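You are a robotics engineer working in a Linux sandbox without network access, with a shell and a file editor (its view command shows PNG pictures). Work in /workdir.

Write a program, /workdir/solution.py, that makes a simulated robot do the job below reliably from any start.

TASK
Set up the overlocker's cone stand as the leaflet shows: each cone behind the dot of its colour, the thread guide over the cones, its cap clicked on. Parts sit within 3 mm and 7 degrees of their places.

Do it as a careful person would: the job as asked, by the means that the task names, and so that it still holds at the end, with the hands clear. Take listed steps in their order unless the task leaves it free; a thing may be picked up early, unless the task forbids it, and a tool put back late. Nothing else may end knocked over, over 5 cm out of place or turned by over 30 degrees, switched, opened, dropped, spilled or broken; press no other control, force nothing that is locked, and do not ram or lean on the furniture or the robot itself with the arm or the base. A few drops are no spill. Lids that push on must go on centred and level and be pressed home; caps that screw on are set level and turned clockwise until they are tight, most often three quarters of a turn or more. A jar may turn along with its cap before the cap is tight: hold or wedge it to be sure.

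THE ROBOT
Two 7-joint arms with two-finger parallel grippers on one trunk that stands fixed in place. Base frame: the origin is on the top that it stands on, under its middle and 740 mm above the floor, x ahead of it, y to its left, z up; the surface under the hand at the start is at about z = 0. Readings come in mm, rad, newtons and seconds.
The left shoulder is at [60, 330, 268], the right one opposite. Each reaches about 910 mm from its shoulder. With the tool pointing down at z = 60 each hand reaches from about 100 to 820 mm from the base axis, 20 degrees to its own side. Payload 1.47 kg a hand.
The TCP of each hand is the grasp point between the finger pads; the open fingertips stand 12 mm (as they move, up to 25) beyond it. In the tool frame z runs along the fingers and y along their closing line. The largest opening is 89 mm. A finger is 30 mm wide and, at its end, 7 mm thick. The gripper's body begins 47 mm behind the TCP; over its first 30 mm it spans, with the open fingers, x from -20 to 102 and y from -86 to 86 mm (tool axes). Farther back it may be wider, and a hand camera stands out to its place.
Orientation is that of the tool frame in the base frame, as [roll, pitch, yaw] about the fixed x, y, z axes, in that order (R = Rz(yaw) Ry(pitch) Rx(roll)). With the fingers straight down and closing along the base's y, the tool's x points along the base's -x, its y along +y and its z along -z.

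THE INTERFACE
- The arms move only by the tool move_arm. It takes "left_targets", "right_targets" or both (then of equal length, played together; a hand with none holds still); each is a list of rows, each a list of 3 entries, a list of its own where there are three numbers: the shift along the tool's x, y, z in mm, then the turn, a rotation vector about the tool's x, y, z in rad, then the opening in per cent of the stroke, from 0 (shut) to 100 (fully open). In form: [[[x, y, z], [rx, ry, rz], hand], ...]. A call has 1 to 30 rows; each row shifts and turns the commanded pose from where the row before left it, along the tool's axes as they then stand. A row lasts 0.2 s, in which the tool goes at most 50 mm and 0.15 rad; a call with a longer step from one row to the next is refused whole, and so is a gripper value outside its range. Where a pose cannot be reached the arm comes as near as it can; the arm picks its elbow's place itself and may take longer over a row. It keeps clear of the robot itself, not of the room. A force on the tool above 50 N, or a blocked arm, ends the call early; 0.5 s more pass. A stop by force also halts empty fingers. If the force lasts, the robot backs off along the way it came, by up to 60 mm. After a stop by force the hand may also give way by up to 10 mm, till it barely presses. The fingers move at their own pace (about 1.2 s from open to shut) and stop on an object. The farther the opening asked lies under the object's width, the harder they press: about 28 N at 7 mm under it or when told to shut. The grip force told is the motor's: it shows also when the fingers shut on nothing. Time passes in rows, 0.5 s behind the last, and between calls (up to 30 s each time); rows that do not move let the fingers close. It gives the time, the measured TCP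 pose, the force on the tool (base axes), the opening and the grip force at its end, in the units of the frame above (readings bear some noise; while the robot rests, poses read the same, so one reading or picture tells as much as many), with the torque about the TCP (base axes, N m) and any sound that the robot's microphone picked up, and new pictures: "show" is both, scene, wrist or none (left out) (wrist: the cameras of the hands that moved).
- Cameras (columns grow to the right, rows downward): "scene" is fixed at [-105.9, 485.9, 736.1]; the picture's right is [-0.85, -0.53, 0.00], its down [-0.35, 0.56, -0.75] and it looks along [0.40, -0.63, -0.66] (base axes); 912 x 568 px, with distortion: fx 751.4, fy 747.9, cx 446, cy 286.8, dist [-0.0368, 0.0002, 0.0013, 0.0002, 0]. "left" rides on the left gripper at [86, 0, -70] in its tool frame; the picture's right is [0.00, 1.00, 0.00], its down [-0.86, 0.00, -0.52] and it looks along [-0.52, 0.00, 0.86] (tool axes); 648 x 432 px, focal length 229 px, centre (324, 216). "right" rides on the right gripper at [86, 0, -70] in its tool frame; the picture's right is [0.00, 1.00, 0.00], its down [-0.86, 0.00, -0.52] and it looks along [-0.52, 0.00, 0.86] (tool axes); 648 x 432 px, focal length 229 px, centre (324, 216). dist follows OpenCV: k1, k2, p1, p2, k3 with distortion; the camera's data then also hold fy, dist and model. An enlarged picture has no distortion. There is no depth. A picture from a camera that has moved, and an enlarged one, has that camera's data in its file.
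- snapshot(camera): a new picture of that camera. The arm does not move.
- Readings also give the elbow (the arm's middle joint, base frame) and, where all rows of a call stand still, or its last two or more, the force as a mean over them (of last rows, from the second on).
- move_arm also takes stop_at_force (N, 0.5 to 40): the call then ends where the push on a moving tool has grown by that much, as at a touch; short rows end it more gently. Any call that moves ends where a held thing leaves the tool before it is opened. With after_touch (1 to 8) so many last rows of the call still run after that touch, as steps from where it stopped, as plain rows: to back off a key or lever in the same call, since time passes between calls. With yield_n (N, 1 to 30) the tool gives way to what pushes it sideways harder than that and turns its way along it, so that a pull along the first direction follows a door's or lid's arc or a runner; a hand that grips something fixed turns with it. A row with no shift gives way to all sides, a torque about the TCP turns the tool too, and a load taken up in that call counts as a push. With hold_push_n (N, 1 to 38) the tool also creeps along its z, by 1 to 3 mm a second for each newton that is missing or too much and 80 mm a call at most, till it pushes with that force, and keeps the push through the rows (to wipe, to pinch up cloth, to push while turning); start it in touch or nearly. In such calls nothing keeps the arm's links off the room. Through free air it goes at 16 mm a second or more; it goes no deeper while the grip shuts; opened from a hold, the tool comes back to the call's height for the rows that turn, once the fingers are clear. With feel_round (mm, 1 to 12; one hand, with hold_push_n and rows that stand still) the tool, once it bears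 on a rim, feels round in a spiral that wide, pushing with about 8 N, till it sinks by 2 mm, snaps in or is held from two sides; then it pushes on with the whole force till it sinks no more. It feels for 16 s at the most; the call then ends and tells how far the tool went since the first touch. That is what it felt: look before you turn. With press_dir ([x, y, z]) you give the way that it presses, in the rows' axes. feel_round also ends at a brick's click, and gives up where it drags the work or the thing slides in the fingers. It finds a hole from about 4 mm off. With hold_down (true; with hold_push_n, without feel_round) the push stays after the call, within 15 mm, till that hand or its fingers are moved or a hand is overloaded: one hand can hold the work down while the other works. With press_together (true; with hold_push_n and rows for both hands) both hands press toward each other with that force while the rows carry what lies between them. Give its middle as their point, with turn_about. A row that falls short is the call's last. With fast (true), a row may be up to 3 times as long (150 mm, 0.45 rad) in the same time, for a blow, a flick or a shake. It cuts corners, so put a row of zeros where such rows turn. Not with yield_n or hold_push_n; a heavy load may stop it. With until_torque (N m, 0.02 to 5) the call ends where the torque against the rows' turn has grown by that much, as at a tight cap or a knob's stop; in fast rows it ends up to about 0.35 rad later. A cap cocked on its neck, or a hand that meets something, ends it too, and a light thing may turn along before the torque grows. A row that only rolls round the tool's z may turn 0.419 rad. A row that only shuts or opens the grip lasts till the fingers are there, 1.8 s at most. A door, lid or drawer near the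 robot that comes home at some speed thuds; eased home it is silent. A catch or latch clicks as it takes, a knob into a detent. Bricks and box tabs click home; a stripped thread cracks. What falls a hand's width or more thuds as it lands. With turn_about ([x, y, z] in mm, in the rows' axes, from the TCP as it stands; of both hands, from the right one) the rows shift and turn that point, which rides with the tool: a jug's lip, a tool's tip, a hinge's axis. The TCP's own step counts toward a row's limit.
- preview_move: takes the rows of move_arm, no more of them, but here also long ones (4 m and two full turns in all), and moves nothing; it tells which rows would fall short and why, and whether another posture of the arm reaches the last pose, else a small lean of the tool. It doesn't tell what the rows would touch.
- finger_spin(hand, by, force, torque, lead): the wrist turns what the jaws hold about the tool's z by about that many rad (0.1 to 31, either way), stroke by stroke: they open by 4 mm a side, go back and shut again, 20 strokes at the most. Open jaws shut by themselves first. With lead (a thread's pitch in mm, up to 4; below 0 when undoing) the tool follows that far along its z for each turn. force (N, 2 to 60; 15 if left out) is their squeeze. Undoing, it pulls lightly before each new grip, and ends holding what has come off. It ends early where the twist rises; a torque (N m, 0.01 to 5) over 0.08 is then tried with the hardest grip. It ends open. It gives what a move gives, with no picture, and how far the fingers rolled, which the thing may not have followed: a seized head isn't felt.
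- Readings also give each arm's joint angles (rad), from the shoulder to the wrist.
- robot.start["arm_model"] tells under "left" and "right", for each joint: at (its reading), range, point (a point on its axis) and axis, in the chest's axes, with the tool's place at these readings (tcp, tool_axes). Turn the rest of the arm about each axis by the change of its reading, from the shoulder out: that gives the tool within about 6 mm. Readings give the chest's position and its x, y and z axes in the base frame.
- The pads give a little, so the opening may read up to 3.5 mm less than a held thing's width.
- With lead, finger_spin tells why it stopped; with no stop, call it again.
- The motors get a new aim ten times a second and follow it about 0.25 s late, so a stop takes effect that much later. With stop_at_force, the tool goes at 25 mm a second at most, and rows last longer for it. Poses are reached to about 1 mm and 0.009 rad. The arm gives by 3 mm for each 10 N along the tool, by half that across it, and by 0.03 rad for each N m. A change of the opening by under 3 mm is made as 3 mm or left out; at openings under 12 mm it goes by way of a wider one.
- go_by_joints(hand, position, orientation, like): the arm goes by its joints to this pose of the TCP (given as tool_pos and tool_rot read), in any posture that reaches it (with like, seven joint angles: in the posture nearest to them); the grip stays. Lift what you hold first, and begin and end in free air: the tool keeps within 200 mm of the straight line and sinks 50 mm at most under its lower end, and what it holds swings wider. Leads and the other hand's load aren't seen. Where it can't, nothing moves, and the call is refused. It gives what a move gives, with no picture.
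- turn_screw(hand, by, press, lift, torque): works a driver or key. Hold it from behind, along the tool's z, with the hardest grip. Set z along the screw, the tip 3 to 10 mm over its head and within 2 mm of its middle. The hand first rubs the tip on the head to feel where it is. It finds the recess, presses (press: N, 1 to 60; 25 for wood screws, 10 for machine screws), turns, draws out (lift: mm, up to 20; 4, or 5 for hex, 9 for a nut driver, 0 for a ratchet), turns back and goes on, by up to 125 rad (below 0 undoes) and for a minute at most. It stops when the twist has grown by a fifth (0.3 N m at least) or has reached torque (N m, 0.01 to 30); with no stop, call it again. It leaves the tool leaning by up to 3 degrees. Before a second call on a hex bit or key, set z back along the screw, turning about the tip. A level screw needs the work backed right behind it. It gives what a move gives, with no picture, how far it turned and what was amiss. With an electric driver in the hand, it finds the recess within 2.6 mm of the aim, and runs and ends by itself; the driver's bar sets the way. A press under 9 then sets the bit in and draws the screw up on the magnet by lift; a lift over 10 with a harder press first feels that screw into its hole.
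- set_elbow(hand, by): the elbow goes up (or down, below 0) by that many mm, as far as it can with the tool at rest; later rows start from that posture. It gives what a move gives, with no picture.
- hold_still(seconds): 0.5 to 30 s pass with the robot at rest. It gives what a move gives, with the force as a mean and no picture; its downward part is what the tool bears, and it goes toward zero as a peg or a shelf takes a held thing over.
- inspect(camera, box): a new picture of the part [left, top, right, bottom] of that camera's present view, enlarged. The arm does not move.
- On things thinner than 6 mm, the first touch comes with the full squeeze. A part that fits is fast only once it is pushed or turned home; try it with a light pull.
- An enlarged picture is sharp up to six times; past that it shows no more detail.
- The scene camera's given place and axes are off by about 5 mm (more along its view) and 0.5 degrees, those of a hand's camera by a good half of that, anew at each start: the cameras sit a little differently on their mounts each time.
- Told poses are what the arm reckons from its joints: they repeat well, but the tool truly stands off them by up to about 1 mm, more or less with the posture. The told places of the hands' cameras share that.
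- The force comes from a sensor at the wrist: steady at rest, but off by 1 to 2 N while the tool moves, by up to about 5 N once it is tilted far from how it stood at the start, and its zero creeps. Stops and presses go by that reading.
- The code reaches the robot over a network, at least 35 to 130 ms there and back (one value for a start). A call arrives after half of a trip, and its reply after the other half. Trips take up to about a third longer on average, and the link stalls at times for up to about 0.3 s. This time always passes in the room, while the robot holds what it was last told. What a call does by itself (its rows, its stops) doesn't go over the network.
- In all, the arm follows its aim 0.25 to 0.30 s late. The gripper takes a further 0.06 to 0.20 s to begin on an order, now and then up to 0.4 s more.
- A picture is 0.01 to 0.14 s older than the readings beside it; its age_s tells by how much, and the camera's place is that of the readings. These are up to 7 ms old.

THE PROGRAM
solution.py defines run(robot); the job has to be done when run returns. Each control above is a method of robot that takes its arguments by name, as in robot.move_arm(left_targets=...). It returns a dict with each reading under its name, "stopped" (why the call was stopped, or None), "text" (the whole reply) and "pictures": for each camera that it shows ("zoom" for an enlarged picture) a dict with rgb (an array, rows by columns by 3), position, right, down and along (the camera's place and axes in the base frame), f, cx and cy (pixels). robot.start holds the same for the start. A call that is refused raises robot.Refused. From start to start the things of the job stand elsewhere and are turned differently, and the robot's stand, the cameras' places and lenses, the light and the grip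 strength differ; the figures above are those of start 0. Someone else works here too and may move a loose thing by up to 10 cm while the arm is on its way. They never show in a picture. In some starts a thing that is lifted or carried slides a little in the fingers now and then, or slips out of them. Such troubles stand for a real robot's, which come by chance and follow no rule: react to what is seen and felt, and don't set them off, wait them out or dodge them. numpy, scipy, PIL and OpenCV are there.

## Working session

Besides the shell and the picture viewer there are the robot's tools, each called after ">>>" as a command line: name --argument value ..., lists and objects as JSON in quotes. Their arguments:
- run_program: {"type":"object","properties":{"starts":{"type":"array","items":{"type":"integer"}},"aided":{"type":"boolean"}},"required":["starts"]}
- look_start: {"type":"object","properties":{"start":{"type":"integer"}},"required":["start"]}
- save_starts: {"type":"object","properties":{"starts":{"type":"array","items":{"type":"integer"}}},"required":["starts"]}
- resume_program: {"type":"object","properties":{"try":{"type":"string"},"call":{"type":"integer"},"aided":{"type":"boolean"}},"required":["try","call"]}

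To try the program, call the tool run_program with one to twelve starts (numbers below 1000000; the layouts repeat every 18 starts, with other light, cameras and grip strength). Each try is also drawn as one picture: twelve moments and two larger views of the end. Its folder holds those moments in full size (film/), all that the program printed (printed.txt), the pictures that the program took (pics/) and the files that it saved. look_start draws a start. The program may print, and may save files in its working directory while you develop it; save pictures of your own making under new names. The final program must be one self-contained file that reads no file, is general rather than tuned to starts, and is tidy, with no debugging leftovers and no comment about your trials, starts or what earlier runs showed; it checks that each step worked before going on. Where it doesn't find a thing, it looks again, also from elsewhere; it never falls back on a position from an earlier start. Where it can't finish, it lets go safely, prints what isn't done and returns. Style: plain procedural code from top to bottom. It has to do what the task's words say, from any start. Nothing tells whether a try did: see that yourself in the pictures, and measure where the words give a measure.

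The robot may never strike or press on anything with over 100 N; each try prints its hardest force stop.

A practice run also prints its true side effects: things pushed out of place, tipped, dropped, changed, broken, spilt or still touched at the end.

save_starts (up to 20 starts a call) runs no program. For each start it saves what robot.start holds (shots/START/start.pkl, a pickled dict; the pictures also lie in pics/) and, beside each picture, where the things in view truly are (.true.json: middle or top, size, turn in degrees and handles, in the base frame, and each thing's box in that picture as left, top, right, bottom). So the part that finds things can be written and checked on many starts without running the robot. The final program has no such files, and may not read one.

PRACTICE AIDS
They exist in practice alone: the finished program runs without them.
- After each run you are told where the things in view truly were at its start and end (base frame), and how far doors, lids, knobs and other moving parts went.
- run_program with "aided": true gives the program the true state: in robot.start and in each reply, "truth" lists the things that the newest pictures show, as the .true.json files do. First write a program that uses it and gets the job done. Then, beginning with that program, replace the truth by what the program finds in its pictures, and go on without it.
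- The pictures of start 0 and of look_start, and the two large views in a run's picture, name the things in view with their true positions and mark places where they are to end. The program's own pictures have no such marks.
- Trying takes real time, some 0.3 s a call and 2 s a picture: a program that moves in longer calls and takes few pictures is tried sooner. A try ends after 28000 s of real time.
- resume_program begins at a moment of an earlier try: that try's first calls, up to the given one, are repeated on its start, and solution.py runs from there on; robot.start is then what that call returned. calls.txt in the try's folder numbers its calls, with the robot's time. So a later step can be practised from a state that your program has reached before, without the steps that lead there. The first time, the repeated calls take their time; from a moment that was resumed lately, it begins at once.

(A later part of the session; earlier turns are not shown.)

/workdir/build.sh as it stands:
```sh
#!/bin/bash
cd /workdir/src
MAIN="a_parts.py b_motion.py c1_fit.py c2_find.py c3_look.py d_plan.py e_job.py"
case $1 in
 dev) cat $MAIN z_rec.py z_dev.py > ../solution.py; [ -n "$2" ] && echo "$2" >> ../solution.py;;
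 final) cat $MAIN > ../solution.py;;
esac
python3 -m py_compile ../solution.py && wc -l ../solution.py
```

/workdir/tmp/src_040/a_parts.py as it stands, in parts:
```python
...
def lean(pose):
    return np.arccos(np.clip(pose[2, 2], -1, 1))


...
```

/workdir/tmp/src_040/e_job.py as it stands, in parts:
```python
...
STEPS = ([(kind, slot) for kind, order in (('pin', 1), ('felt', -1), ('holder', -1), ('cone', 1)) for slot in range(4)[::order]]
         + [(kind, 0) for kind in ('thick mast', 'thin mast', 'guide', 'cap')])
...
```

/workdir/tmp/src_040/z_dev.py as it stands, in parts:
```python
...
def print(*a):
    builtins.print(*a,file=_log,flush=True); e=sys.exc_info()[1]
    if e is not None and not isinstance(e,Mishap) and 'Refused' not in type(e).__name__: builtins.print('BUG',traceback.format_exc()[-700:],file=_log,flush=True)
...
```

```bash
cd /workdir && grep -n -i "push\|heard\|snap" runs/011_start0/log.txt runs/012_start0/log.txt | cut -c1-210 | head -50; sed -n 1,40p dev/x9.py | cut -c1-200
```

```text
runs/011_start0/log.txt:12:push 15 {} r 25.7 [259.1, -198.2, 176.1] F [-1.5, -2.0, 13.5] T [-0.16, 0.12, 0.0] w 18.1 27.7  
runs/011_start0/log.txt:13:push 25 {} r 27.6 [260.8, -197.5, 175.6] F [-3.8, -2.9, 24.2] T [-0.28, 0.16, 0.01] w 18.1 28.5  
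runs/011_start0/log.txt:26:push 15 {} r 50.9 [259.1, -197.9, 266.0] F [-0.1, -0.6, 14.1] T [-0.05, 0.11, 0.0] w 18.1 28.1  
runs/011_start0/log.txt:27:push 25 {} r 52.8 [260.0, -197.0, 265.0] F [0.0, 0.0, 23.3] T [-0.01, 0.03, -0.01] w 18.1 27.5  
runs/011_start0/log.txt:40:push 15 {} r 77.5 [259.1, -198.0, 270.2] F [-0.4, -0.3, 14.0] T [-0.05, 0.05, 0.0] w 21.8 28.0  
runs/011_start0/log.txt:41:push 25 {} r 79.4 [259.5, -197.2, 270.0] F [-1.1, -0.7, 24.2] T [-0.11, 0.16, -0.01] w 21.8 27.4  
runs/011_start0/log.txt:60:push 4 {} r 124.4 [257.3, -199.0, 297.6] F [0.2, -0.1, 3.7] T [0.01, 0.05, 0.01] w 24.1 27.9  
runs/011_start0/log.txt:68:push 8 {} r 126.3 [257.9, -198.5, 297.5] F [0.1, 0.0, 7.4] T [0.01, 0.09, 0.01] w 24.1 27.7  
runs/011_start0/log.txt:75:push 12 {} r 128.2 [259.2, -198.5, 297.3] F [0.2, -0.1, 11.9] T [0.02, 0.12, -0.01] w 24.1 27.9  
runs/011_start0/log.txt:82:push 16 {} r 130.1 [259.0, -198.3, 296.8] F [0.1, -0.1, 15.8] T [0.02, 0.14, -0.01] w 24.1 27.8  
runs/011_start0/log.txt:89:push 22 {} r 132.1 [259.0, -197.3, 295.9] F [0.0, 0.0, 21.7] T [0.01, 0.17, -0.01] w 24.1 27.6  
runs/011_start0/log.txt:96:push 30 {} r 134.0 [259.0, -197.7, 284.5] F [0.1, 0.0, 20.1] T [0.02, 0.2, 0.0] w 24.1 27.6  
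runs/011_start0/log.txt:105:go [ 259.  -197.7  354.4] r 138.3 [257.6, -198.5, 342.8] F [0.4, -0.1, -0.2] T [0.02, 0.06, 0.0] w 44.8 0.1  {'heard': 'thud'}
runs/012_start0/log.txt:10:push 4 {} r 108.6 [248.8, -198.9, 288.7] F [1.1, -0.2, 3.9] T [0.0, 0.01, -0.01] w 24.1 28.1  
runs/012_start0/log.txt:11:push 8 {} r 110.5 [249.2, -198.8, 288.2] F [0.6, -0.1, 8.3] T [0.01, -0.01, 0.0] w 24.1 28.0  
runs/012_start0/log.txt:12:push 12 {} r 112.4 [250.0, -198.7, 287.0] F [0.4, -0.6, 12.0] T [-0.01, -0.01, -0.01] w 24.1 28.1  {'heard': 'snap'}
runs/012_start0/log.txt:13:push 16 {} r 114.3 [250.0, -198.7, 286.9] F [0.2, -0.4, 15.4] T [-0.03, 0.03, -0.01] w 24.1 28.3  
runs/012_start0/log.txt:19:push 8 {} r 124.7 [248.4, -199.0, 302.6] F [0.4, -0.1, 8.1] T [0.0, -0.08, 0.0] w 0.0 21.9  
runs/012_start0/log.txt:20:push 16 {} r 126.6 [249.3, -199.0, 302.1] F [0.6, -0.3, 15.5] T [0.02, -0.19, 0.01] w 0.0 21.8  
runs/012_start0/log.txt:21:push 22 {} r 128.5 [249.8, -198.6, 302.0] F [0.4, -0.3, 22.3] T [-0.01, -0.11, 0.0] w 0.0 21.9  
runs/012_start0/log.txt:22:push 30 {} r 130.4 [250.3, -198.0, 301.8] F [-0.1, -0.4, 29.1] T [-0.03, -0.1, 0.0] w 0.0 22.3  
runs/012_start0/log.txt:23:push 36 {} r 132.3 [251.1, -196.9, 302.0] F [-0.4, -0.4, 37.3] T [-0.07, -0.06, 0.0] w 0.0 21.5  
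import time
def run(robot):
    print('wall',time.time())
    try: main(robot)
    except SystemExit: pass
    print('wall',time.time())
def tr(n):
    s=S['robot'].snapshot(camera='scene')
    print('TRUTH',[(t['name'],t.get('centre'),t.get('size'),t.get('tilt'),t.get('yaw')) for t in s.get('truth',[]) if any(k in t['name'] for k in n)])
def ins(h,zbot,f=12):
    st=dz(h,-10,step=1,stop_at_force=4)
    if st: push(h,f,feel_round=4)
    go(h,[*AIM[h][0][:2],zbot],step=3,stop_at_force=8)
    push(h,15,n=6); push(h,25,n=6)
def main(robot):
    init(robot)
    joints('left',[250,650,330],-.5)
    h='right'; H=np.array([257.3,-199.3])
    P=np.array([357.3,-35]); joints(h,[*P,290],0); zoom(h,[*P,174],60,'thick0'); go(h,[*P,210],g=50); zoom(h,[*P,174],60,'thick1'); go(h,[*P,168],step=10); grip(h,0); zoom(h,[*P,150],120,'thick2'); dz
    joints(h,[*H,270],0); go(h,[*H,168+40+5]); zoom(h,[*H,49],70,'thickover'); snap(h,'thickoverw')
    ins(h,160); grip(h,50); dz(h,90); zoom(h,[*H,180],60,'thickdone'); tr(['mast'])
    ztop=AIM[h][0][2]-90+6+6
    P=np.array([307.3,-354.7]); joints(h,[*P,270],-1.571); go(h,[*P,160],g=50); zoom(h,[*P,110],60,'thin1');go(h,[*P,121],step=10); grip(h,0); dz(h,200); zoom(h,AIM[h][0]-[0,0,50],150,'thin2')
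    joints(h,[*H,330],-1.571); go(h,[*H,ztop+112+4]); zoom(h,[*H,ztop],70,'thinover'); snap(h,'thinoverw')
    ins(h,ztop+60); grip(h,50); dz(h,70); zt=AIM[h][0][2]-70+6+2; zoom(h,[*H,zt],60,'thindone'); tr(['mast'])
    P=np.array([387.3,-199.6]); joints(h,[*P,350],0); go(h,[*P,90],g=50); zoom(h,[*P,35],60,'guide1');go(h,[*P,47],step=10); grip(h,0); zoom(h,[*P,35],80,'guide2'); go(h,[*P,zt+60])
    go(h,[*H,zt+60]); go(h,[*H,zt+26+4]); zoom(h,[*H,zt],70,'guideover'); snap(h,'guideoverw')
    ins(h,zt-20); grip(h,50); dz(h,70); zoom(h,[*H,zt],60,'guidedone'); tr(['guide'])
    P=np.array([374,-591.]); joints(h,[*P,350],-1.571); go(h,[*P,90],g=50); zoom(h,[*P,20],60,'cap1');go(h,[*P,38],step=10); grip(h,0); zoom(h,[*P,20],60,'cap2'); go(h,[*P,zt+70])
    show(h,'caph',20,60)
    joints(h,[*H,zt+70],-1.571); go(h,[*H,zt+29+4]); zoom(h,[*H,zt],70,'capover')
    dz(h,-16,step=1,stop_at_force=4)
    for f in (4,8,12,16,22,30): push(h,f,n=6); print(S['r']['text'][-300:])
    dz(h,-0.1); grip(h,50); dz(h,70); zoom(h,[*H,zt],60,'capdone'); tr(['cap','guide','mast'])
    joints(h,[450,-200,330],Rz(3.14)@Ry(-0.9)@D); zoom(h,[*H,zt-30],150,'side')
```

```bash
cd /workdir && for r in 021 024 025 027 029 030 031 032 033 034 035 036 037 038 039 040; do n=0; for d in runs/${r}_*; do if ! grep -q INJECTED $d/log.txt 2>/dev/null; then n=$((n+1)); grep -h "slipped out" $d/log.txt | sed "s/^/$(basename $d) /" ; fi; done; echo "$r: $n starts without injection"; done 2>/dev/null | cut -c1-80
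```

```text
021_start53 felt 2: it slipped out of the fingers
021: 6 starts without injection
024: 1 starts without injection
025_start64 felt 1: it slipped out of the fingers
025_start68 felt 1: it slipped out of the fingers
025_start68 felt 4: it slipped out of the fingers
025_start68 guide 1: it slipped out of the fingers
025_start72 cone 2: it slipped out of the fingers
025_start73 felt 3: it slipped out of the fingers
025_start73 felt 4: it slipped out of the fingers
025: 8 starts without injection
027_start77 felt 1: it slipped out of the fingers
027: 8 starts without injection
029: 0 starts without injection
030_start109 felt 3: it slipped out of the fingers
030: 8 starts without injection
031: 0 starts without injection
032: 0 starts without injection
033: 1 starts without injection
034_start160 felt 4: it slipped out of the fingers
034_start160 cone 1: it slipped out of the fingers
034_start161 felt 1: it slipped out of the fingers
034_start161 felt 1: it slipped out of the fingers
034_start161 felt 1: it slipped out of the fingers
034_start161 felt 1: it slipped out of the fingers
034_start164 felt 1: it slipped out of the fingers
034_start165 felt 2: it slipped out of the fingers
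034: 8 starts without injection
035_start166 pin 3: it slipped out of the fingers
035_start166 holder 1: it slipped out of the fingers
035_start166 cone 3: it slipped out of the fingers
035: 8 starts without injection
036_start173 cone 4: it slipped out of the fingers
036_start173 guide 1: it slipped out of the fingers
036_start175 felt 1: it slipped out of the fingers
036_start177 felt 1: it slipped out of the fingers
036_start177 cone 2: it slipped out of the fingers
036_start177 cone 3: it slipped out of the fingers
036_start178 guide 1: it slipped out of the fingers
036_start181 felt 4: it slipped out of the fingers
036_start181 felt 3: it slipped out of the fingers
036_start181 felt 1: it slipped out of the fingers
036_start181 holder 4: it slipped out of the fingers
036: 8 starts without injection
037: 0 starts without injection
038_start14 felt 2: it slipped out of the fingers
038: 3 starts without injection
039_start182 felt 3: it slipped out of the fingers
039_start182 felt 1: it slipped out of the fingers
039_start182 cone 3: it slipped out of the fingers
039_start184 felt 4: it slipped out of the fingers
039_start184 guide 1: it slipped out of the fingers
039_start185 felt 3: it slipped out of the fingers
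039_start185 felt 1: it slipped out of the fingers
039_start194 felt 2: it slipped out of the fingers
039: 8 starts without injection
040_start186 felt 3: it slipped out of the fingers
040_start189 guide 1: it slipped out of the fingers
040_start192 cone 1: it slipped out of the fingers
040: 8 starts without injection
```

```bash
cd /workdir && for d in runs/03[4569]_* runs/040_*; do grep -B4 "felt .: it slipped out" $d/log.txt | sed "s/^/$(basename $d | cut -c1-12) /" | cut -c1-175; done 2>/dev/null | head -130
```

```text
034_start160    #173 272s r m [ 332.2 -352.7   31.7] F [ 0.  -0.1  0. ] w 67.6 0.1 [6]   
034_start160    #174 274s r m [ 332.5 -352.8   32.1] F [0.4 0.1 0.5] w 48.0 4.5    
034_start160    #176 277s r m [ 332.9 -353.4   60.4] F [-0.1  0.1 -0.4] w 48.0 0.1 [12]   
034_start160    #178 278s r m [ 331.4 -353.    90.4] F [-0.2  0.1 -0.5] w 49.2 0.1   stopped in row 1 (right hand): the held thing left the tool; the commanded pose is now the
034_start160 felt 4: it slipped out of the fingers
034_start161    #302 458s r m [ 230.2 -495.2   52.9] F [-0.5 -0.7 -0.5] w 68.0 0.1    
034_start161    #303 460s r m [ 230.6 -495.6   31.8] F [-0.3 -0.5 -0.1] w 68.0 0.1 [6]   
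034_start161    #304 461s r m [ 232.2 -495.7   32.5] F [ 0.9 -0.6  0.4] w 46.4 15.6    
034_start161    #306 463s r m [ 230.8 -495.    39.7] F [-0.5 -0.5 -0.2] w 50.4 6.2 [12]  stopped in row 2 (right hand): the held thing left the tool; the commanded pose is now
034_start161 felt 1: it slipped out of the fingers
034_start161    #308 465s r m [ 230.8 -494.9  169.3] F [-0.2 -0.6 -0.3] w 48.4 0.1   stopped in row 4 (right hand): the held thing left the tool; the commanded pose is now the
034_start161 felt 1: it slipped out of the fingers
034_start161 --
034_start161    #334 505s r m [ 232.4 -493.2   53.1] F [-0.4 -0.5 -0.4] w 68.0 0.0    
034_start161    #335 507s r m [ 232.3 -493.6   31.5] F [-0.2 -0.7 -0.2] w 68.0 0.0 [6]   
034_start161    #336 508s r m [ 232.4 -493.8   32. ] F [-0.1 -1.1  1.7] w 49.6 5.2    
034_start161    #338 512s r m [ 232.5 -494.1   59.7] F [-0.5 -0.3 -0.1] w 51.1 0.0 [12]  stopped in row 6 (right hand): the held thing left the tool; the commanded pose is now
034_start161 felt 1: it slipped out of the fingers
034_start161 --
034_start161    #364 554s r m [ 232.8 -493.3   52.6] F [-0.5 -0.1 -0.1] w 68.0 0.1    
034_start161    #365 556s r m [ 233.1 -493.8   31.6] F [-0.4 -0.6 -0.2] w 68.0 0.1 [6]   
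034_start161    #366 557s r m [ 233.  -493.6   32.1] F [-0.8  0.5  3.2] w 48.8 2.5    
034_start161    #368 560s r m [ 232.5 -493.7   41.9] F [-0.5 -0.3 -0.4] w 48.8 0.0 [12]  stopped in row 3 (right hand): the held thing left the tool; the commanded pose is now
034_start161 felt 1: it slipped out of the fingers
034_start164    #291 431s r m [ 232.1 -344.1   52.8] F [ 0.1 -0.8  0.4] w 67.3 0.1    
034_start164    #292 433s r m [ 232.  -344.1   31.9] F [-0.1 -0.6  0.3] w 67.3 0.0 [6]   
034_start164    #293 434s r m [ 232.1 -344.1   32.2] F [ 0.  -0.8  1.4] w 49.8 3.6    
034_start164    #295 438s r m [ 231.7 -344.5   61.1] F [-0.1 -0.7  0. ] w 48.3 0.0 [12]  stopped in row 6 (right hand): the held thing left the tool; the commanded pose is now
034_start164 felt 1: it slipped out of the fingers
034_start165    #252 390s r m [ 109.7 -566.8   44.8] F [-0.1 -0.5  0. ] w 68.0 0.0    
034_start165    #253 392s r m [ 110.5 -565.8   23. ] F [-0.1 -0.4  0. ] w 68.0 0.1 [6]   
034_start165    #254 393s r m [ 110.4 -566.    23.7] F [ 0.4 -0.7  1.6] w 48.0 12.8    
034_start165    #256 396s r m [ 110.  -566.4   27.1] F [-0.5 -1.   1.6] w 52.8 1.5 [12]  stopped in row 1 (right hand): the held thing left the tool; the commanded pose is now
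034_start165 felt 2: it slipped out of the fingers
036_start175    #303 449s r m [ 112.7 -466.6   53.1] F [ 0.  -0.6 -2.1] w 67.9 0.0    
036_start175    #304 451s r m [ 103.9 -442.7   27.9] F [-0.1  0.  -2.4] w 67.9 0.0 [6]   
036_start175    #305 453s r m [ 104.2 -443.    28.3] F [-0.7 -0.8 -1.4] w 44.9 19.0    
036_start175    #307 456s r m [ 103.1 -442.4   45. ] F [-0.1 -0.5 -2. ] w 46.1 0.1 [12]  stopped in row 4 (right hand): the held thing left the tool; the commanded pose is now
036_start175 felt 1: it slipped out of the fingers
036_start177    #255 391s r m [ 239.1 -364.8   33.3] F [0.1 0.1 1.2] w 50.0 3.7    
036_start177    #257 395s r m [ 238.5 -364.3   62.2] F [ 0.2 -0.2 -0.1] w 49.5 2.4 [12]   
036_start177    #259 397s r m [ 238.6 -364.7  252.1] F [ 0.1  0.3 -0.1] w 49.5 2.9    
036_start177    #260 399s r J [ 255.6 -264.2  253. ] F [ 0.4 -0.4  0.3] w 48.5 0.0  [ 0.6 -0.4 -0.2  2.4  3.1 -1.2 -1.3] stopped (right hand): the held thing left the tool; th
036_start177 felt 1: it slipped out of the fingers
036_start181    #183 286s r m [ 313.7 -514.2   31.5] F [ 0.4  0.3 -0.6] w 67.7 0.1 [6]   
036_start181    #184 287s r m [ 314.3 -514.8   32.2] F [ 1.3 -0.3  1.6] w 49.6 3.9    
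036_start181    #186 292s r m [ 314.3 -514.5   59.2] F [ 0.4  0.1 -1.2] w 49.6 2.2 [12]   
036_start181    #188 293s r m [ 313.6 -514.2  167.6] F [ 0.4  0.3 -1.1] w 49.1 0.1   stopped in row 3 (right hand): the held thing left the tool; the commanded pose is now the
036_start181 felt 4: it slipped out of the fingers
036_start181 --
036_start181    #239 359s r m [  11.9 -531.8   44.3] F [ 0.1  0.  -0.2] w 68.0 0.0    
036_start181    #240 360s r m [  12.1 -532.    23.1] F [ 0.2 -0.1 -0.5] w 68.0 0.1 [6]   
036_start181    #241 362s r m [  12.  -532.1   23.6] F [0.5 0.5 3.7] w 47.6 14.3    
036_start181    #243 365s r m [  11.8 -532.2   31.6] F [ 0.5 -0.2 -0.7] w 49.1 0.1 [12]  stopped in row 2 (right hand): the held thing left the tool; the commanded pose is now
036_start181 felt 3: it slipped out of the fingers
036_start181 --
036_start181    #326 481s r m [ 171.2 -649.6   49.7] F [ 0.4 -0.5 -0.1] w 68.0 0.1    
036_start181    #327 483s r m [ 171.6 -643.6   28.8] F [ 0.3 -0.5  0.1] w 68.0 0.0 [6]   
036_start181    #328 485s r m [ 171.1 -643.8   29.7] F [-0.3  0.   3.2] w 50.0 4.5    
036_start181    #330 488s r m [ 171.2 -643.8   57.6] F [ 0.1 -0.6 -0.1] w 49.1 0.4 [12]  stopped in row 6 (right hand): the held thing left the tool; the commanded pose is now
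036_start181 felt 1: it slipped out of the fingers
039_start182    #232 356s r m [ 260.4 -460.9   32.6] F [-0.1  0.3  0.9] w 50.0 2.7    
039_start182    #234 360s r m [ 260.  -461.1   60. ] F [-0.1  0.1 -0.3] w 50.0 3.0 [12]   
039_start182    #236 362s r m [ 260.6 -461.   254.6] F [-0.1  0.2 -0.4] w 49.3 0.4    
039_start182    #237 362s r J [ 260.6 -461.1  254.4] F [-0.1  0.4  0.1] w 48.6 0.1  [ 0.6 -0.5 -0.8  2.3  2.8 -1.3 -0.2] stopped (right hand): the held thing left the tool; th
039_start182 felt 3: it slipped out of the fingers
039_start182 --
039_start182    #381 564s r m [ 233.4 -346.7   53. ] F [ 0.2 -0.2  0.4] w 67.9 0.0    
039_start182    #382 566s r m [ 233.2 -346.5   31.9] F [ 0.1 -0.1  0.2] w 67.9 0.1 [6]   
039_start182    #383 568s r m [ 233.  -346.5   32.5] F [-0.4 -0.4  1. ] w 47.9 14.2    
039_start182    #385 572s r m [ 233.2 -346.4   60.3] F [-0.1 -0.2 -0.2] w 58.8 0.1 [12]  stopped in row 6 (right hand): the held thing left the tool; the commanded pose is now
039_start182 felt 1: it slipped out of the fingers
039_start184    #173 269s r m [ 250.9 -527.7   32.5] F [-1.   0.3  1.4] w 49.9 2.9    
039_start184    #175 273s r m [ 250.9 -527.7   60.2] F [-0.8  0.2  0.2] w 49.9 2.9 [12]   
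039_start184    #177 274s r m [ 250.4 -527.9  253.8] F [-0.7  0.1  0.1] w 49.9 2.2    
039_start184    #178 276s r J [ 354.2 -319.7  253.6] F [-0.6  0.3  0.2] w 48.8 0.0  [ 0.  -0.6  0.   2.5 -0.   1.2 -0.6] stopped (right hand): the held thing left the tool; th
039_start184 felt 4: it slipped out of the fingers
039_start185    #292 441s r m [ 351.7 -522.5   54. ] F [ 0.5  0.2 -0.2] w 67.6 0.0    
039_start185    #293 443s r m [ 351.7 -523.    32.1] F [ 0.4  0.1 -0.3] w 67.6 0.1 [6]   
039_start185    #294 445s r m [ 351.6 -522.8   32.7] F [0.1 0.2 1.2] w 49.9 3.0    
039_start185    #296 449s r m [ 351.6 -522.8   60.5] F [ 0.4  0.1 -0.2] w 48.8 0.1 [12]  stopped in row 6 (right hand): the held thing left the tool; the commanded pose is now
039_start185 felt 3: it slipped out of the fingers
039_start185 --
039_start185    #398 602s r m [ 233.1 -492.5   32.8] F [0.6 0.2 1.2] w 49.6 2.9    
039_start185    #400 606s r m [ 232.9 -492.4   60.1] F [0.5 0.1 0. ] w 49.6 2.6 [12]   
039_start185    #402 608s r m [ 232.3 -491.4  254.3] F [ 0.7  0.1 -0.4] w 49.6 2.7    
039_start185    #403 609s r J [ 232.4 -491.5  254.1] F [ 0.6  0.  -0.2] w 48.4 0.1  [ 0.3 -0.5 -0.8  2.3  2.8 -1.2  2.2] stopped (right hand): the held thing left the tool; th
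039_start185 felt 1: it slipped out of the fingers
039_start194    #260 397s r m [  97.  -466.8   23.3] F [-0.6 -0.1  2.5] w 50.4 2.9    
039_start194    #262 401s r m [  97.9 -466.5   50.8] F [-0.7 -0.2 -0.5] w 50.1 2.5 [12]   
039_start194    #264 402s r m [  97.2 -466.   253.4] F [-0.3 -0.2 -0.3] w 50.1 2.6    
039_start194    #265 405s r J [ 253.  -396.5  253.5] F [-0.6  0.  -0.1] w 48.9 0.1  [-0.1 -0.4 -0.2  2.4  3.1 -1.2  1.6] stopped (right hand): the held thing left the tool; th
039_start194 felt 2: it slipped out of the fingers
040_start186    #206 318s r m [ 271.6 -424.9   31.6] F [ 0.3 -0.1  0.1] w 68.0 0.1 [6]   
040_start186    #207 319s r m [ 271.5 -424.8   31.9] F [-0.5  0.4  1.8] w 50.5 3.2    
040_start186    #209 322s r m [ 272.  -425.1   60. ] F [ 0.3  0.  -0.2] w 50.0 2.8 [12]   
040_start186    #211 324s r m [ 271.6 -425.7  254. ] F [0.5 0.4 0. ] w 48.5 0.1   stopped in row 5 (right hand): the held thing left the tool; the commanded pose is now the {'
040_start186 felt 3: it slipped out of the fingers
```

```bash
cd /workdir
cat > dev/inj_flip.py <<'E'
STEPS[:]=[('thick mast',0),('thin mast',0),('guide',0)]
INJECT=lambda r:{("guide",0,"way")}
_GD[0]=1; LIMIT=520
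_LIE=[True]; _wsu=is_wrong_side_up; _sd=set_down
def is_wrong_side_up(job,hand,view,guide):
    r=_wsu(job,hand,view,guide); up=lean(guide.pose)<np.pi/2
    print('   side: fitted up',up,'wrong',r,'LIE' if _LIE[0] else '')
    if _LIE[0] and up==r: _LIE[0]=False
    return bool(up) if _LIE[0] else r
def set_down(job,plan,pose):
    if plan.item.kind=='guide' and 0.9<lean(pose)<1.2: _LIE[0]=False; print('   TURN OVER')
    return _sd(job,plan,pose)
E
./build.sh dev "$(cat dev/inj_flip.py)"
```

```text
2149 ../solution.py
```

>>> run_program --starts '[1,3,6,11,13,16]' --aided true

```text
start 1: the program ran to its end; ended at 523 s after 343 calls; force stops 0; side effects: none; picture: runs/041_start1/film.png
truly, at the start (base frame, mm): spool pin middle [182.0, 173.0, 59.0], turned -90.0 degrees; cone holder middle [282.0, -415.0, 28.0], turned -90.0 degrees; yellow overlock cone middle [372.0, 45.0, 65.0], turned -90.0 degrees; spool pin middle [182.0, 121.0, 59.0], turned -90.0 degrees; felt cushion middle [190.0, -503.0, 14.0], turned -90.0 degrees; cone holder middle [276.0, -621.0, 28.0], turned -75.0 degrees; green overlock cone middle [272.0, 145.0, 65.0], turned -90.0 degrees; spool pin middle [182.0, 69.0, 59.0], turned -90.0 degrees; cone holder middle [390.0, -382.0, 28.0], turned -23.0 degrees; blue overlock cone middle [383.0, 143.0, 65.0], turned -63.0 degrees; spool pin middle [182.0, 17.0, 59.0], turned -90.0 degrees; felt cushion middle [314.0, -515.0, 14.0], turned 109.0 degrees; cone holder middle [414.0, -514.0, 28.0], turned -49.0 degrees; red overlock cone middle [272.0, 45.0, 65.0], turned -90.0 degrees; thick mast middle [357.0, -35.0, 92.0], turned -90.0 degrees; thin mast middle [307.0, -355.0, 66.0], turned -90.0 degrees
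truly, at the end (base frame, mm): spool pin middle [182.0, 173.0, 59.0], turned -90.0 degrees; felt cushion middle [170.0, -639.0, 12.0], turned 140.0 degrees; cone holder middle [282.0, -415.0, 28.0], turned -90.0 degrees; yellow overlock cone middle [372.0, 45.0, 65.0], turned -90.0 degrees; spool pin middle [182.0, 121.0, 59.0], turned -90.0 degrees; felt cushion middle [190.0, -503.0, 14.0], turned -90.0 degrees; cone holder middle [276.0, -621.0, 28.0], turned -75.0 degrees; green overlock cone middle [272.0, 145.0, 65.0], turned -90.0 degrees; spool pin middle [182.0, 69.0, 59.0], turned -90.0 degrees; felt cushion middle [11.0, -532.0, 5.0], turned 82.0 degrees; cone holder middle [390.0, -382.0, 28.0], turned -23.0 degrees; blue overlock cone middle [383.0, 143.0, 65.0], turned -63.0 degrees; spool pin middle [182.0, 17.0, 59.0], turned -90.0 degrees; felt cushion middle [314.0, -515.0, 14.0], turned 109.0 degrees; cone holder middle [414.0, -514.0, 28.0], turned -49.0 degrees; red overlock cone middle [272.0, 45.0, 65.0], turned -90.0 degrees

start 3: the program ran to its end; ended at 724 s after 475 calls; force stops 0; side effects: none; picture: runs/041_start3/film.png
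truly, at the start (base frame, mm): spool pin middle [232.0, 173.0, 59.0], turned -90.0 degrees; felt cushion middle [253.0, -477.0, 14.0], turned -4.0 degrees; cone holder middle [326.0, -431.0, 28.0], turned -76.0 degrees; yellow overlock cone middle [422.0, 45.0, 65.0], turned -90.0 degrees; spool pin middle [232.0, 121.0, 59.0], turned -90.0 degrees; felt cushion middle [126.0, -497.0, 5.0], turned -77.0 degrees; cone holder middle [332.0, -591.0, 28.0], turned -90.0 degrees; green overlock cone middle [322.0, 145.0, 65.0], turned -90.0 degrees; spool pin middle [232.0, 69.0, 59.0], turned -90.0 degrees; felt cushion middle [109.0, -623.0, 5.0], turned 19.0 degrees; cone holder middle [404.0, -428.0, 28.0], turned 45.0 degrees; blue overlock cone middle [422.0, 145.0, 65.0], turned -90.0 degrees; spool pin middle [232.0, 17.0, 59.0], turned -90.0 degrees; felt cushion middle [332.0, -503.0, 14.0], turned -90.0 degrees; cone holder middle [400.0, -528.0, 28.0], turned -68.0 degrees; red overlock cone middle [322.0, 45.0, 65.0], turned -90.0 degrees
truly, at the end (base frame, mm): felt cushion middle [253.0, -477.0, 14.0], turned -4.0 degrees; cone holder middle [326.0, -431.0, 28.0], turned -76.0 degrees; yellow overlock cone middle [422.0, 45.0, 65.0], turned -90.0 degrees; felt cushion middle [126.0, -497.0, 5.0], turned -77.0 degrees; cone holder middle [332.0, -591.0, 28.0], turned -90.0 degrees; green overlock cone middle [322.0, 145.0, 65.0], turned -90.0 degrees; felt cushion middle [109.0, -623.0, 5.0], turned 19.0 degrees; cone holder middle [404.0, -428.0, 28.0], turned 45.0 degrees; blue overlock cone middle [422.0, 145.0, 65.0], turned -90.0 degrees; felt cushion middle [332.0, -503.0, 14.0], turned -90.0 degrees; cone holder middle [400.0, -528.0, 28.0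], turned -68.0 degrees; red overlock cone middle [322.0, 45.0, 65.0], turned -90.0 degrees; thick mast middle [307.0, -200.0, 100.0], turned -90.0 degrees; thin mast middle [307.0, -200.0, 212.0], turned -90.0 degrees; thread guide middle [481.0, -170.0, 16.0], turned -64.0 degrees; mast cap middle [412.0, -648.0, 12.0], turned -1.0 degrees

start 6: the program ran to its end; ended at 705 s after 473 calls; force stops 0; side effects: none; picture: runs/041_start6/film.png
truly, at the start (base frame, mm): spool pin middle [232.0, 373.0, 59.0], turned -90.0 degrees; felt cushion middle [111.0, -203.0, 5.0], turned -23.0 degrees; cone holder middle [377.0, -218.0, 28.0], turned 78.0 degrees; yellow overlock cone middle [422.0, 245.0, 65.0], turned -90.0 degrees; spool pin middle [232.0, 321.0, 59.0], turned -90.0 degrees; felt cushion middle [240.0, -303.0, 14.0], turned -90.0 degrees; cone holder middle [350.0, -329.0, 28.0], turned -143.0 degrees; green overlock cone middle [322.0, 345.0, 65.0], turned -90.0 degrees; spool pin middle [232.0, 269.0, 59.0], turned -90.0 degrees; felt cushion middle [272.0, -425.0, 14.0], turned -118.0 degrees; cone holder middle [441.0, -209.0, 28.0], turned -94.0 degrees; blue overlock cone middle [436.0, 333.0, 65.0], turned 116.0 degrees; spool pin middle [232.0, 217.0, 59.0], turned -90.0 degrees; felt cushion middle [479.0, -372.0, 12.0], turned 89.0 degrees; cone holder middle [424.0, -303.0, 28.0], turned -90.0 degrees; red overlock cone middle [322.0, 245.0, 65.0], turned -90.0 degrees
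truly, at the end (base frame, mm): cone holder middle [377.0, -218.0, 28.0], turned 78.0 degrees; yellow overlock cone middle [422.0, 245.0, 65.0], turned -90.0 degrees; felt cushion middle [240.0, -303.0, 14.0], turned -90.0 degrees; cone holder middle [350.0, -329.0, 28.0], turned -143.0 degrees; green overlock cone middle [322.0, 345.0, 65.0], turned -90.0 degrees; spool pin middle [232.0, 269.0, 59.0], turned -90.0 degrees; felt cushion middle [272.0, -425.0, 14.0], turned -118.0 degrees; cone holder middle [441.0, -209.0, 28.0], turned -94.0 degrees; blue overlock cone middle [436.0, 333.0, 65.0], turned 116.0 degrees; spool pin middle [232.0, 217.0, 59.0], turned -90.0 degrees; cone holder middle [424.0, -303.0, 28.0], turned -90.0 degrees; red overlock cone middle [322.0, 245.0, 65.0], turned -90.0 degrees; thick mast middle [307.0, 0.0, 100.0], turned -180.0 degrees; thin mast middle [307.0, 0.0, 212.0], turned -90.0 degrees; thread guide middle [507.0, 73.0, 12.0], turned -84.0 degrees

start 11: the program ran to its end; ended at 608 s after 389 calls; force stops 0; side effects: none; picture: runs/041_start11/film.png
truly, at the start (base frame, mm): spool pin middle [232.0, 473.0, 59.0], turned -90.0 degrees; felt cushion middle [144.0, -100.0, 5.0], turned 33.0 degrees; cone holder middle [307.0, -104.0, 28.0], turned 66.0 degrees; yellow overlock cone middle [433.0, 344.0, 65.0], turned -157.0 degrees; spool pin middle [232.0, 421.0, 59.0], turned -90.0 degrees; felt cushion middle [136.0, -227.0, 5.0], turned 168.0 degrees; cone holder middle [469.0, -288.0, 28.0], turned -136.0 degrees; green overlock cone middle [322.0, 445.0, 65.0], turned -90.0 degrees; spool pin middle [232.0, 369.0, 59.0], turned -90.0 degrees; felt cushion middle [252.0, -304.0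, 14.0], turned -87.0 degrees; cone holder middle [420.0, -134.0, 28.0], turned -15.0 degrees; blue overlock cone middle [411.0, 464.0, 65.0], turned -35.0 degrees; spool pin middle [232.0, 317.0, 59.0], turned -90.0 degrees; felt cushion middle [335.0, -182.0, 14.0], turned -154.0 degrees; cone holder middle [393.0, -275.0, 28.0], turned 10.0 degrees; red overlock cone middle [322.0, 345.0, 65.0], turned -90.0 degrees
truly, at the end (base frame, mm): spool pin middle [232.0, 473.0, 59.0], turned -90.0 degrees; felt cushion middle [144.0, -100.0, 5.0], turned 33.0 degrees; cone holder middle [307.0, -104.0, 28.0], turned 66.0 degrees; yellow overlock cone middle [433.0, 344.0, 65.0], turned -157.0 degrees; spool pin middle [232.0, 421.0, 59.0], turned -90.0 degrees; felt cushion middle [136.0, -227.0, 5.0], turned 168.0 degrees; cone holder middle [469.0, -288.0, 28.0], turned -136.0 degrees; green overlock cone middle [322.0, 445.0, 65.0], turned -90.0 degrees; spool pin middle [232.0, 369.0, 59.0], turned -90.0 degrees; felt cushion middle [252.0, -304.0, 14.0], turned -87.0 degrees; cone holder middle [420.0, -134.0, 28.0], turned -15.0 degrees; blue overlock cone middle [411.0, 464.0, 65.0], turned -35.0 degrees; spool pin middle [232.0, 317.0, 59.0], turned -90.0 degrees; felt cushion middle [335.0, -182.0, 14.0], turned -154.0 degrees; cone holder middle [393.0, -275.0, 28.0], turned 10.0 degrees; red overlock cone middle [322.0, 345.0, 65.0], turned -90.0 degrees

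start 13: the program ran to its end; ended at 471 s after 312 calls; force stops 0; side effects: none; picture: runs/041_start13/film.png
truly, at the start (base frame, mm): spool pin middle [232.0, 173.0, 59.0], turned -90.0 degrees; felt cushion middle [101.0, -436.0, 5.0], turned 73.0 degrees; cone holder middle [419.0, -374.0, 28.0], turned -5.0 degrees; yellow overlock cone middle [406.0, 39.0, 65.0], turned 3.0 degrees; spool pin middle [232.0, 121.0, 59.0], turned -90.0 degrees; felt cushion middle [275.0, -583.0, 14.0], turned 19.0 degrees; cone holder middle [364.0, -598.0, 28.0], turned -86.0 degrees; green overlock cone middle [322.0, 145.0, 65.0], turned -90.0 degrees; spool pin middle [232.0, 69.0, 59.0], turned -90.0 degrees; felt cushion middle [119.0, -594.0, 5.0], turned 48.0 degrees; cone holder middle [414.0, -433.0, 28.0], turned 90.0 degrees; blue overlock cone middle [422.0, 145.0, 65.0], turned -90.0 degrees; spool pin middle [232.0, 17.0, 59.0], turned -90.0 degrees; felt cushion middle [320.0, -479.0, 14.0], turned -157.0 degrees; cone holder middle [410.0, -532.0, 28.0], turned -162.0 degrees; red overlock cone middle [322.0, 45.0, 65.0], turned -90.0 degrees
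truly, at the end (base frame, mm): spool pin middle [232.0, 173.0, 59.0], turned -90.0 degrees; felt cushion middle [101.0, -436.0, 5.0], turned 73.0 degrees; cone holder middle [419.0, -374.0, 28.0], turned -5.0 degrees; yellow overlock cone middle [406.0, 39.0, 65.0], turned 3.0 degrees; spool pin middle [232.0, 121.0, 59.0], turned -90.0 degrees; felt cushion middle [275.0, -583.0, 14.0], turned 19.0 degrees; cone holder middle [364.0, -598.0, 28.0], turned -86.0 degrees; green overlock cone middle [322.0, 145.0, 65.0], turned -90.0 degrees; spool pin middle [232.0, 69.0, 59.0], turned -90.0 degrees; felt cushion middle [119.0, -594.0, 5.0], turned 48.0 degrees; cone holder middle [414.0, -433.0, 28.0], turned 90.0 degrees; blue overlock cone middle [422.0, 145.0, 65.0], turned -90.0 degrees; spool pin middle [232.0, 17.0, 59.0], turned -90.0 degrees; felt cushion middle [320.0, -479.0, 14.0], turned -157.0 degrees; cone holder middle [410.0, -532.0, 28.0], turned -162.0 degrees; red overlock cone middle [322.0, 45.0, 65.0], turned -90.0 degrees

start 16: the program ran to its end; ended at 704 s after 436 calls; force stops 0; side effects: none; picture: runs/041_start16/film.png
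truly, at the start (base frame, mm): spool pin middle [232.0, 323.0, 59.0], turned -90.0 degrees; felt cushion middle [266.0, -258.0, 14.0], turned -168.0 degrees; cone holder middle [443.0, -216.0, 28.0], turned 165.0 degrees; yellow overlock cone middle [408.0, 208.0, 65.0], turned -176.0 degrees; spool pin middle [232.0, 271.0, 59.0], turned -90.0 degrees; felt cushion middle [210.0, -349.0, 14.0], turned 140.0 degrees; cone holder middle [324.0, -461.0, 28.0], turned -2.0 degrees; green overlock cone middle [308.0, 308.0, 65.0], turned -2.0 degrees; spool pin middle [232.0, 219.0, 59.0], turned -90.0 degrees; felt cushion middle [215.0, -446.0, 14.0], turned 169.0 degrees; cone holder middle [427.0, -283.0, 28.0], turned 96.0 degrees; blue overlock cone middle [402.0, 301.0, 65.0], turned -84.0 degrees; spool pin middle [232.0, 167.0, 59.0], turned -90.0 degrees; felt cushion middle [332.0, -353.0, 14.0], turned -90.0 degrees; cone holder middle [461.0, -380.0, 28.0], turned 44.0 degrees; red overlock cone middle [322.0, 195.0, 65.0], turned -90.0 degrees
truly, at the end (base frame, mm): spool pin middle [232.0, 323.0, 59.0], turned -90.0 degrees; felt cushion middle [266.0, -258.0, 14.0], turned -168.0 degrees; cone holder middle [443.0, -216.0, 28.0], turned 165.0 degrees; yellow overlock cone middle [408.0, 208.0, 65.0], turned -176.0 degrees; spool pin middle [232.0, 271.0, 59.0], turned -90.0 degrees; felt cushion middle [210.0, -349.0, 14.0], turned 140.0 degrees; cone holder middle [324.0, -461.0, 28.0], turned -2.0 degrees; green overlock cone middle [308.0, 308.0, 65.0], turned -2.0 degrees; spool pin middle [232.0, 219.0, 59.0], turned -90.0 degrees; felt cushion middle [215.0, -446.0, 14.0], turned 169.0 degrees; cone holder middle [427.0, -283.0, 28.0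], turned 96.0 degrees; blue overlock cone middle [402.0, 301.0, 65.0], turned -84.0 degrees; spool pin middle [232.0, 167.0, 59.0], turned -90.0 degrees; felt cushion middle [332.0, -353.0, 14.0], turned -90.0 degrees; cone holder middle [461.0, -380.0, 28.0], turned 44.0 degrees; red overlock cone middle [322.0, 195.0, 65.0], turned -90.0 degrees
```

```bash
cd /workdir; for s in 1 3 13; do echo "=== $s"; sed -n '/== guide/,$p' runs/041_start$s/log.txt | grep -v '^   #' | grep -v 'look_again.*\] $' | cut -c1-200; done
```

```text
=== 1
== guide 0 real 334 cpu 70
 take guide(337,-200,26) s0.67 right cost 14 flip False put toollean 0.00 pitch 0.00 
  v017 measure_loose [0s] guide(338,-201,26) s0.79 d [ 0.8 -0.4  0.1] r [-0.1 -0.3 -0.2] True
INJECTED DROP ('guide', 0) way [ 381.2 -201.9  351.4]
guide 1: it slipped out of the fingers
  v018 look_around [28s] +cone/y(372,44,60) s0.65 +guide(356,-202,31) L0.13 s0.39
 take guide(356,-202,31) L0.13 s0.39 right cost 19 flip False put toollean 0.13 pitch 0.00 
  v019 look_again [6s] +guide(238,-176,37) s0.32
   side: fitted up True wrong False LIE
  v020 measure_loose [1s] guide(356,-201,27) L3.06 s0.67 d [0.5 1.  4. ] r [309.2   0.7  -5.6] True
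 take guide(238,-176,37) s0.32 right cost 40 flip True put toollean 0.01 pitch 0.00 
   side: fitted up True wrong True LIE
  v022 measure_loose [5s] guide(238,-174,49) L3.00 s0.15 d [-1.  -3.  26.1] r [-303.     1.   -12.8] False
guide 1: it is not where it was seen
  v023 look_around [1s] 
 DRAG guide(356,-201,27) L3.06 s0.67
   side: fitted up False wrong True 
  v024 measure_loose [1s] guide(356,-202,26) s0.69 d [-1.3  1.2 13.2] r [-313.5   -0.7   -9.7] True
   side: fitted up True wrong False 
  v025 measure_loose [6s] guide(346,-182,28) L0.23 s0.48 d [ 32.5  -9.8 -11.6] r [-0.6 25.2  2.6] True
 dragged True
  v026 survey [17s] 
  v027 survey [14s] 
  v028 survey [17s] +guide(345,-188,26) s0.41
 take guide(345,-188,26) s0.41 right cost 35 flip False put toollean 0.00 pitch -0.00 
  v029 look_again [4s] +guide(242,-189,59) L0.18 s0.41
   side: fitted up True wrong True 
  v030 measure_loose [8s] guide(301,-165,19) L3.12 s0.62 d [-44.6  21.6   1.8] r [-313.9    2.2    2.7] True
 DRAG guide(301,-165,19) L3.12 s0.62
   side: fitted up False wrong True 
  v031 measure_loose [1s] guide(289,-153,14) s0.65 d [-12.2 -12.7  13.5] r [313.   -1.3  -3.9] True
 dragged True
 take guide(289,-153,14) s0.65 left cost 23 flip False put toollean 0.01 pitch 0.00 
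   side: fitted up True wrong False 
  v033 measure_loose [0s] guide(289,-153,14) s0.69 d [ 0.3 -0.2 -0.7] r [ 0.6 -0.1 -0.3] True
  v034 measure_grip [0s] d [ 0.4 -1.   0.4] r [ 0.2 -0.  -0.1] s0.68
  v035 measure_seat [0s] d [-1.   0.7 -0. ] r [0.  0.  0.1] s['0.69']
  v036 sits [0s] guide(201,-200,244) L0.11 s0.72 d [-6.7 -0.5 -0.1] r [ -0.2 -11.3  -0.1] True
The cone stand is set up.
=== 3
== guide 0 real 297 cpu 54
 take guide(386,-200,26) s0.68 right cost 13 flip False put toollean 0.01 pitch 0.00 
  v017 measure_loose [0s] guide(388,-199,26) s0.80 d [1.5 0.4 0.2] r [-0.3 -0.7 -0.4] True
INJECTED DROP ('guide', 0) way [ 411.1 -191.1  351.5]
guide 1: it slipped out of the fingers
  v018 look_around [14s] +guide(415,-199,25) L0.10 s0.58
 take guide(415,-199,25) L0.10 s0.58 right cost 8 flip False put toollean 0.10 pitch 0.00 
   side: fitted up True wrong False LIE
  v020 measure_loose [1s] guide(416,-200,26) L3.13 s0.67 d [ 1.3 -0.6  5.4] r [309.9   0.6 -16.9] True
 DRAG guide(416,-200,26) L3.13 s0.67
   side: fitted up False wrong True LIE
  v021 measure_loose [1s] guide(415,-199,26) L3.12 s0.70 d [-1.  -1.2 -2. ] r [-0.   3.4 -0. ] True
   side: fitted up True wrong False LIE
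  v022 measure_loose [11s] guide(444,-187,24) L3.04 s0.59 d [-8.2 21.4  6. ] r [ -8.   -7.5 -21.4] True
 dragged True
 DRAG guide(444,-187,24) L3.04 s0.59
   side: fitted up False wrong True LIE
  v023 measure_loose [1s] guide(443,-186,28) L2.81 s0.65 d [-1.2 -0.9  8.6] r [ -0.4 -25.5  -0.4] True
   side: fitted up True wrong False LIE
  v024 measure_loose [9s] guide(456,-182,15) L3.12 s0.76 d [-39.5  -7.4   9.1] r [  5.   34.2 -13.3] True
 dragged True
 DRAG guide(456,-182,15) L3.12 s0.76
   side: fitted up False wrong True LIE
  v025 measure_loose [1s] guide(456,-181,14) L3.11 s0.71 d [ 0.3 -0.6 -0.4] r [ 0.5  1.8 -0. ] True
   side: fitted up True wrong False LIE
  v026 measure_loose [8s] guide(456,-180,18) L3.08 s0.76 d [-53.5   8.8  -0.7] r [-2.5 -8.6 -0.5] True
 dragged True
 DRAG guide(456,-180,18) L3.08 s0.76
   side: fitted up False wrong True LIE
  v027 measure_loose [1s] guide(456,-181,14) L3.10 s0.66 d [-0.8  0.7 -1.3] r [2.8 9.6 0.5] True
   side: fitted up True wrong False LIE
  v028 measure_loose [5s] guide(456,-180,14) L3.12 s0.76 d [-53.8   9.1  -1.7] r [-0.4 -2.  -0.1] True
 dragged True
 DRAG guide(456,-180,14) L3.12 s0.76
   side: fitted up False wrong True LIE
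  v029 measure_loose [1s] guide(456,-181,15) L3.10 s0.66 d [-0.4  0.6 -1.1] r [-0.   2.   0.2] True
   side: fitted up True wrong False LIE
  v030 measure_loose [5s] guide(456,-180,14) L3.12 s0.76 d [-53.7   9.4  -0.9] r [ 0.4 -2.  -0.2] True
 dragged True
 DRAG guide(456,-180,14) L3.12 s0.76
   side: fitted up False wrong True LIE
  v031 measure_loose [1s] guide(456,-181,14) L3.10 s0.66 d [-0.3  0.4 -1. ] r [-0.3  1.5  0.1] True
   side: fitted up True wrong False LIE
  v032 measure_loose [6s] guide(457,-180,14) L3.12 s0.77 d [-53.6   9.4  -1.2] r [ 0.6 -1.6 -0.1] True
 dragged True
 DRAG guide(457,-180,14) L3.12 s0.77
   side: fitted up False wrong True LIE
  v033 measure_loose [1s] guide(457,-181,14) L3.09 s0.62 d [-0.2  0.5 -1.8] r [ 0.2  3.  -0.1] True
   side: fitted up True wrong False LIE
  v034 measure_loose [6s] guide(457,-181,15) L3.10 s0.75 d [-54.1   9.4  -2.7] r [-1.1 -1.2  0.1] True
 dragged True
 DRAG guide(457,-181,15) L3.10 s0.75
   side: fitted up False wrong True LIE
  v035 measure_loose [1s] guide(456,-181,14) L3.09 s0.65 d [-0.4  0.2  0.3] r [0.4 0.3 0.1] True
   side: fitted up True wrong False LIE
  v036 measure_loose [5s] guide(457,-181,15) L3.10 s0.76 d [-53.6   9.4  -3. ] r [-0.5 -0.2 -0. ] True
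 dragged True
 DRAG guide(457,-181,15) L3.10 s0.76
   side: fitted up False wrong True LIE
  v037 measure_loose [0s] guide(456,-181,14) L3.09 s0.63 d [-0.5  0.4  0.3] r [0.4 0.4 0.1] True
   side: fitted up True wrong False LIE
  v038 measure_loose [6s] guide(457,-181,15) L3.10 s0.75 d [-53.4   9.3  -2.7] r [-0.3 -0.4 -0.1] True
 dragged True
 DRAG guide(457,-181,15) L3.10 s0.75
   side: fitted up False wrong True LIE
  v039 measure_loose [1s] guide(457,-181,14) L3.08 s0.63 d [-0.5  0.2 -0.4] r [ 0.7  1.1 -0. ] True
   side: fitted up True wrong False LIE
  v040 measure_loose [5s] guide(457,-181,15) L3.10 s0.75 d [-53.5   9.6  -3.1] r [-1.  -1.1  0.1] True
 dragged True
 DRAG guide(457,-181,15) L3.10 s0.75
   side: fitted up False wrong True LIE
  v041 measure_loose [1s] guide(457,-181,14) L3.09 s0.62 d [-0.4  0.1  0.1] r [ 1.1  1.  -0.1] True
   side: fitted up True wrong False LIE
  v042 measure_loose [6s] guide(457,-181,14) L3.10 s0.75 d [-53.8   9.6  -2.4] r [-0.6 -1.2  0.1] True
 dragged True
 DRAG guide(457,-181,14) L3.10 s0.75
   side: fitted up False wrong True LIE
  v043 measure_loose [1s] guide(456,-181,14) L3.09 s0.62 d [-0.6 -0.  -0.4] r [ 0.7  0.8 -0.1] True
   side: fitted up True wrong False LIE
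  v044 measure_loose [7s] guide(457,-181,15) L3.10 s0.75 d [-53.4   9.4  -2.8] r [-1.  -0.9  0.1] True
 dragged True
 DRAG guide(457,-181,15) L3.10 s0.75
   side: fitted up False wrong True LIE
  v045 measure_loose [1s] guide(457,-181,14) L3.09 s0.62 d [-0.4  0.3 -0.1] r [ 1.   1.  -0.1] True
   side: fitted up True wrong False LIE
  v046 measure_loose [7s] guide(457,-181,14) L3.10 s0.75 d [-53.9   9.6  -2.5] r [-0.7 -0.9  0.1] True
 dragged True
 DRAG guide(457,-181,14) L3.10 s0.75
   side: fitted up False wrong True LIE
  v047 measure_loose [1s] guide(457,-181,14) L3.08 s0.63 d [-0.   0.1 -0.7] r [ 0.7  1.4 -0. ] True
   side: fitted up True wrong False LIE
  v048 measure_loose [7s] guide(457,-180,14) L3.10 s0.75 d [-53.6   9.5  -2.2] r [-0.6 -1.6  0.1] True
 dragged True
 DRAG guide(457,-180,14) L3.10 s0.75
   side: fitted up False wrong True LIE
  v049 measure_loose [1s] guide(457,-181,14) L3.08 s0.63 d [-0.7  0.1 -1. ] r [ 0.6  1.6 -0.1] True
   side: fitted up True wrong False LIE
  v050 measure_loose [7s] guide(457,-181,14) L3.10 s0.75 d [-53.7   9.7  -2.4] r [-0.7 -1.3  0.1] True
 dragged True
CRASH 27, in fit_part
    try: ok=_fit(job,kind,slot)
            ~~~~^^^^^^^^^^^^^^^
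  File "solution.py", line 1955, in fit_part
    if not advance(job, slot):
           ~~~~~~~^^^^^^^^^^^
  File "solution.py", line 2119, in advance
    if job.now['time']-_TP[0]>LIMIT: raise _Limit('DEV TIME LIMIT')
                                     ^^^^^^^^^^^^^^^^^^^^^^^^^^^^^^
<run_path>._Limit: DEV TIME LIMIT

BUG Traceback (most recent call last):
  File "solution.py", line 2127, in fit_part
    try: ok=_fit(job,kind,slot)
            ~~~~^^^^^^^^^^^^^^^
  File "solution.py", line 1955, in fit_part
    if not advance(job, slot):
           ~~~~~~~^^^^^^^^^^^
  File "solution.py", line 2119, in advance
    if job.now['time']-_TP[0]>LIMIT: raise _Limit('DEV TIME LIMIT')
                                     ^^^^^^^^^^^^^^^^^^^^^^^^^^^^^^
<run_path>._Limit: DEV TIME LIMIT

FAILED guide 0
The cone stand is set up.
=== 13
== guide 0 real 310 cpu 58
 take guide(388,-200,26) s0.65 right cost 14 flip False put toollean 0.01 pitch 0.00 
  v017 measure_loose [0s] guide(389,-200,26) s0.77 d [1.6 0.1 0.3] r [-0.4 -0.4 -0.6] True
INJECTED DROP ('guide', 0) way [ 454.3 -186.6  352.5]
guide 1: it slipped out of the fingers
  v018 look_around [23s] +cone/y(407,39,60) s0.67 +guide(406,-194,26) s0.50
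 take guide(406,-194,26) s0.50 right cost 7 flip False put toollean 0.01 pitch 0.00 
   side: fitted up True wrong False LIE
  v020 measure_loose [1s] guide(411,-195,32) L3.09 s0.63 d [ 5.7 -0.6 12.6] r [-313.5    1.     9.4] True
 DRAG guide(411,-195,32) L3.09 s0.63
   side: fitted up False wrong True LIE
  v021 measure_loose [1s] guide(407,-195,30) L3.12 s0.73 d [-4.2  0.4 -0.3] r [0.9 4.3 0.2] True
   side: fitted up True wrong False LIE
  v022 measure_loose [5s] guide(462,-185,15) L3.13 s0.71 d [ -3.9 -26.4  15.5] r [ -3.5  -0.5 -35.1] True
 dragged True
 DRAG guide(462,-185,15) L3.13 s0.71
   side: fitted up False wrong True LIE
  v023 measure_loose [0s] guide(461,-187,14) L3.06 s0.68 d [-0.7  1.6  4.6] r [ 1.3 -7.4  0.5] True
   side: fitted up True wrong False LIE
  v024 measure_loose [10s] guide(465,-185,32) L2.84 s0.00 d [-40.7  32.8  -4.7] r [-14.  -18.5  -1.7] False
 dragged True
  v025 survey [14s] +guide(462,-189,15) L0.15 s0.57
  v026 survey [14s] 
  v027 survey [14s] +guide(461,-185,15) L0.15 s0.60
  v028 survey [14s] +guide(462,-188,15) L0.15 s0.42
FAILED guide 0
The cone stand is set up.
```

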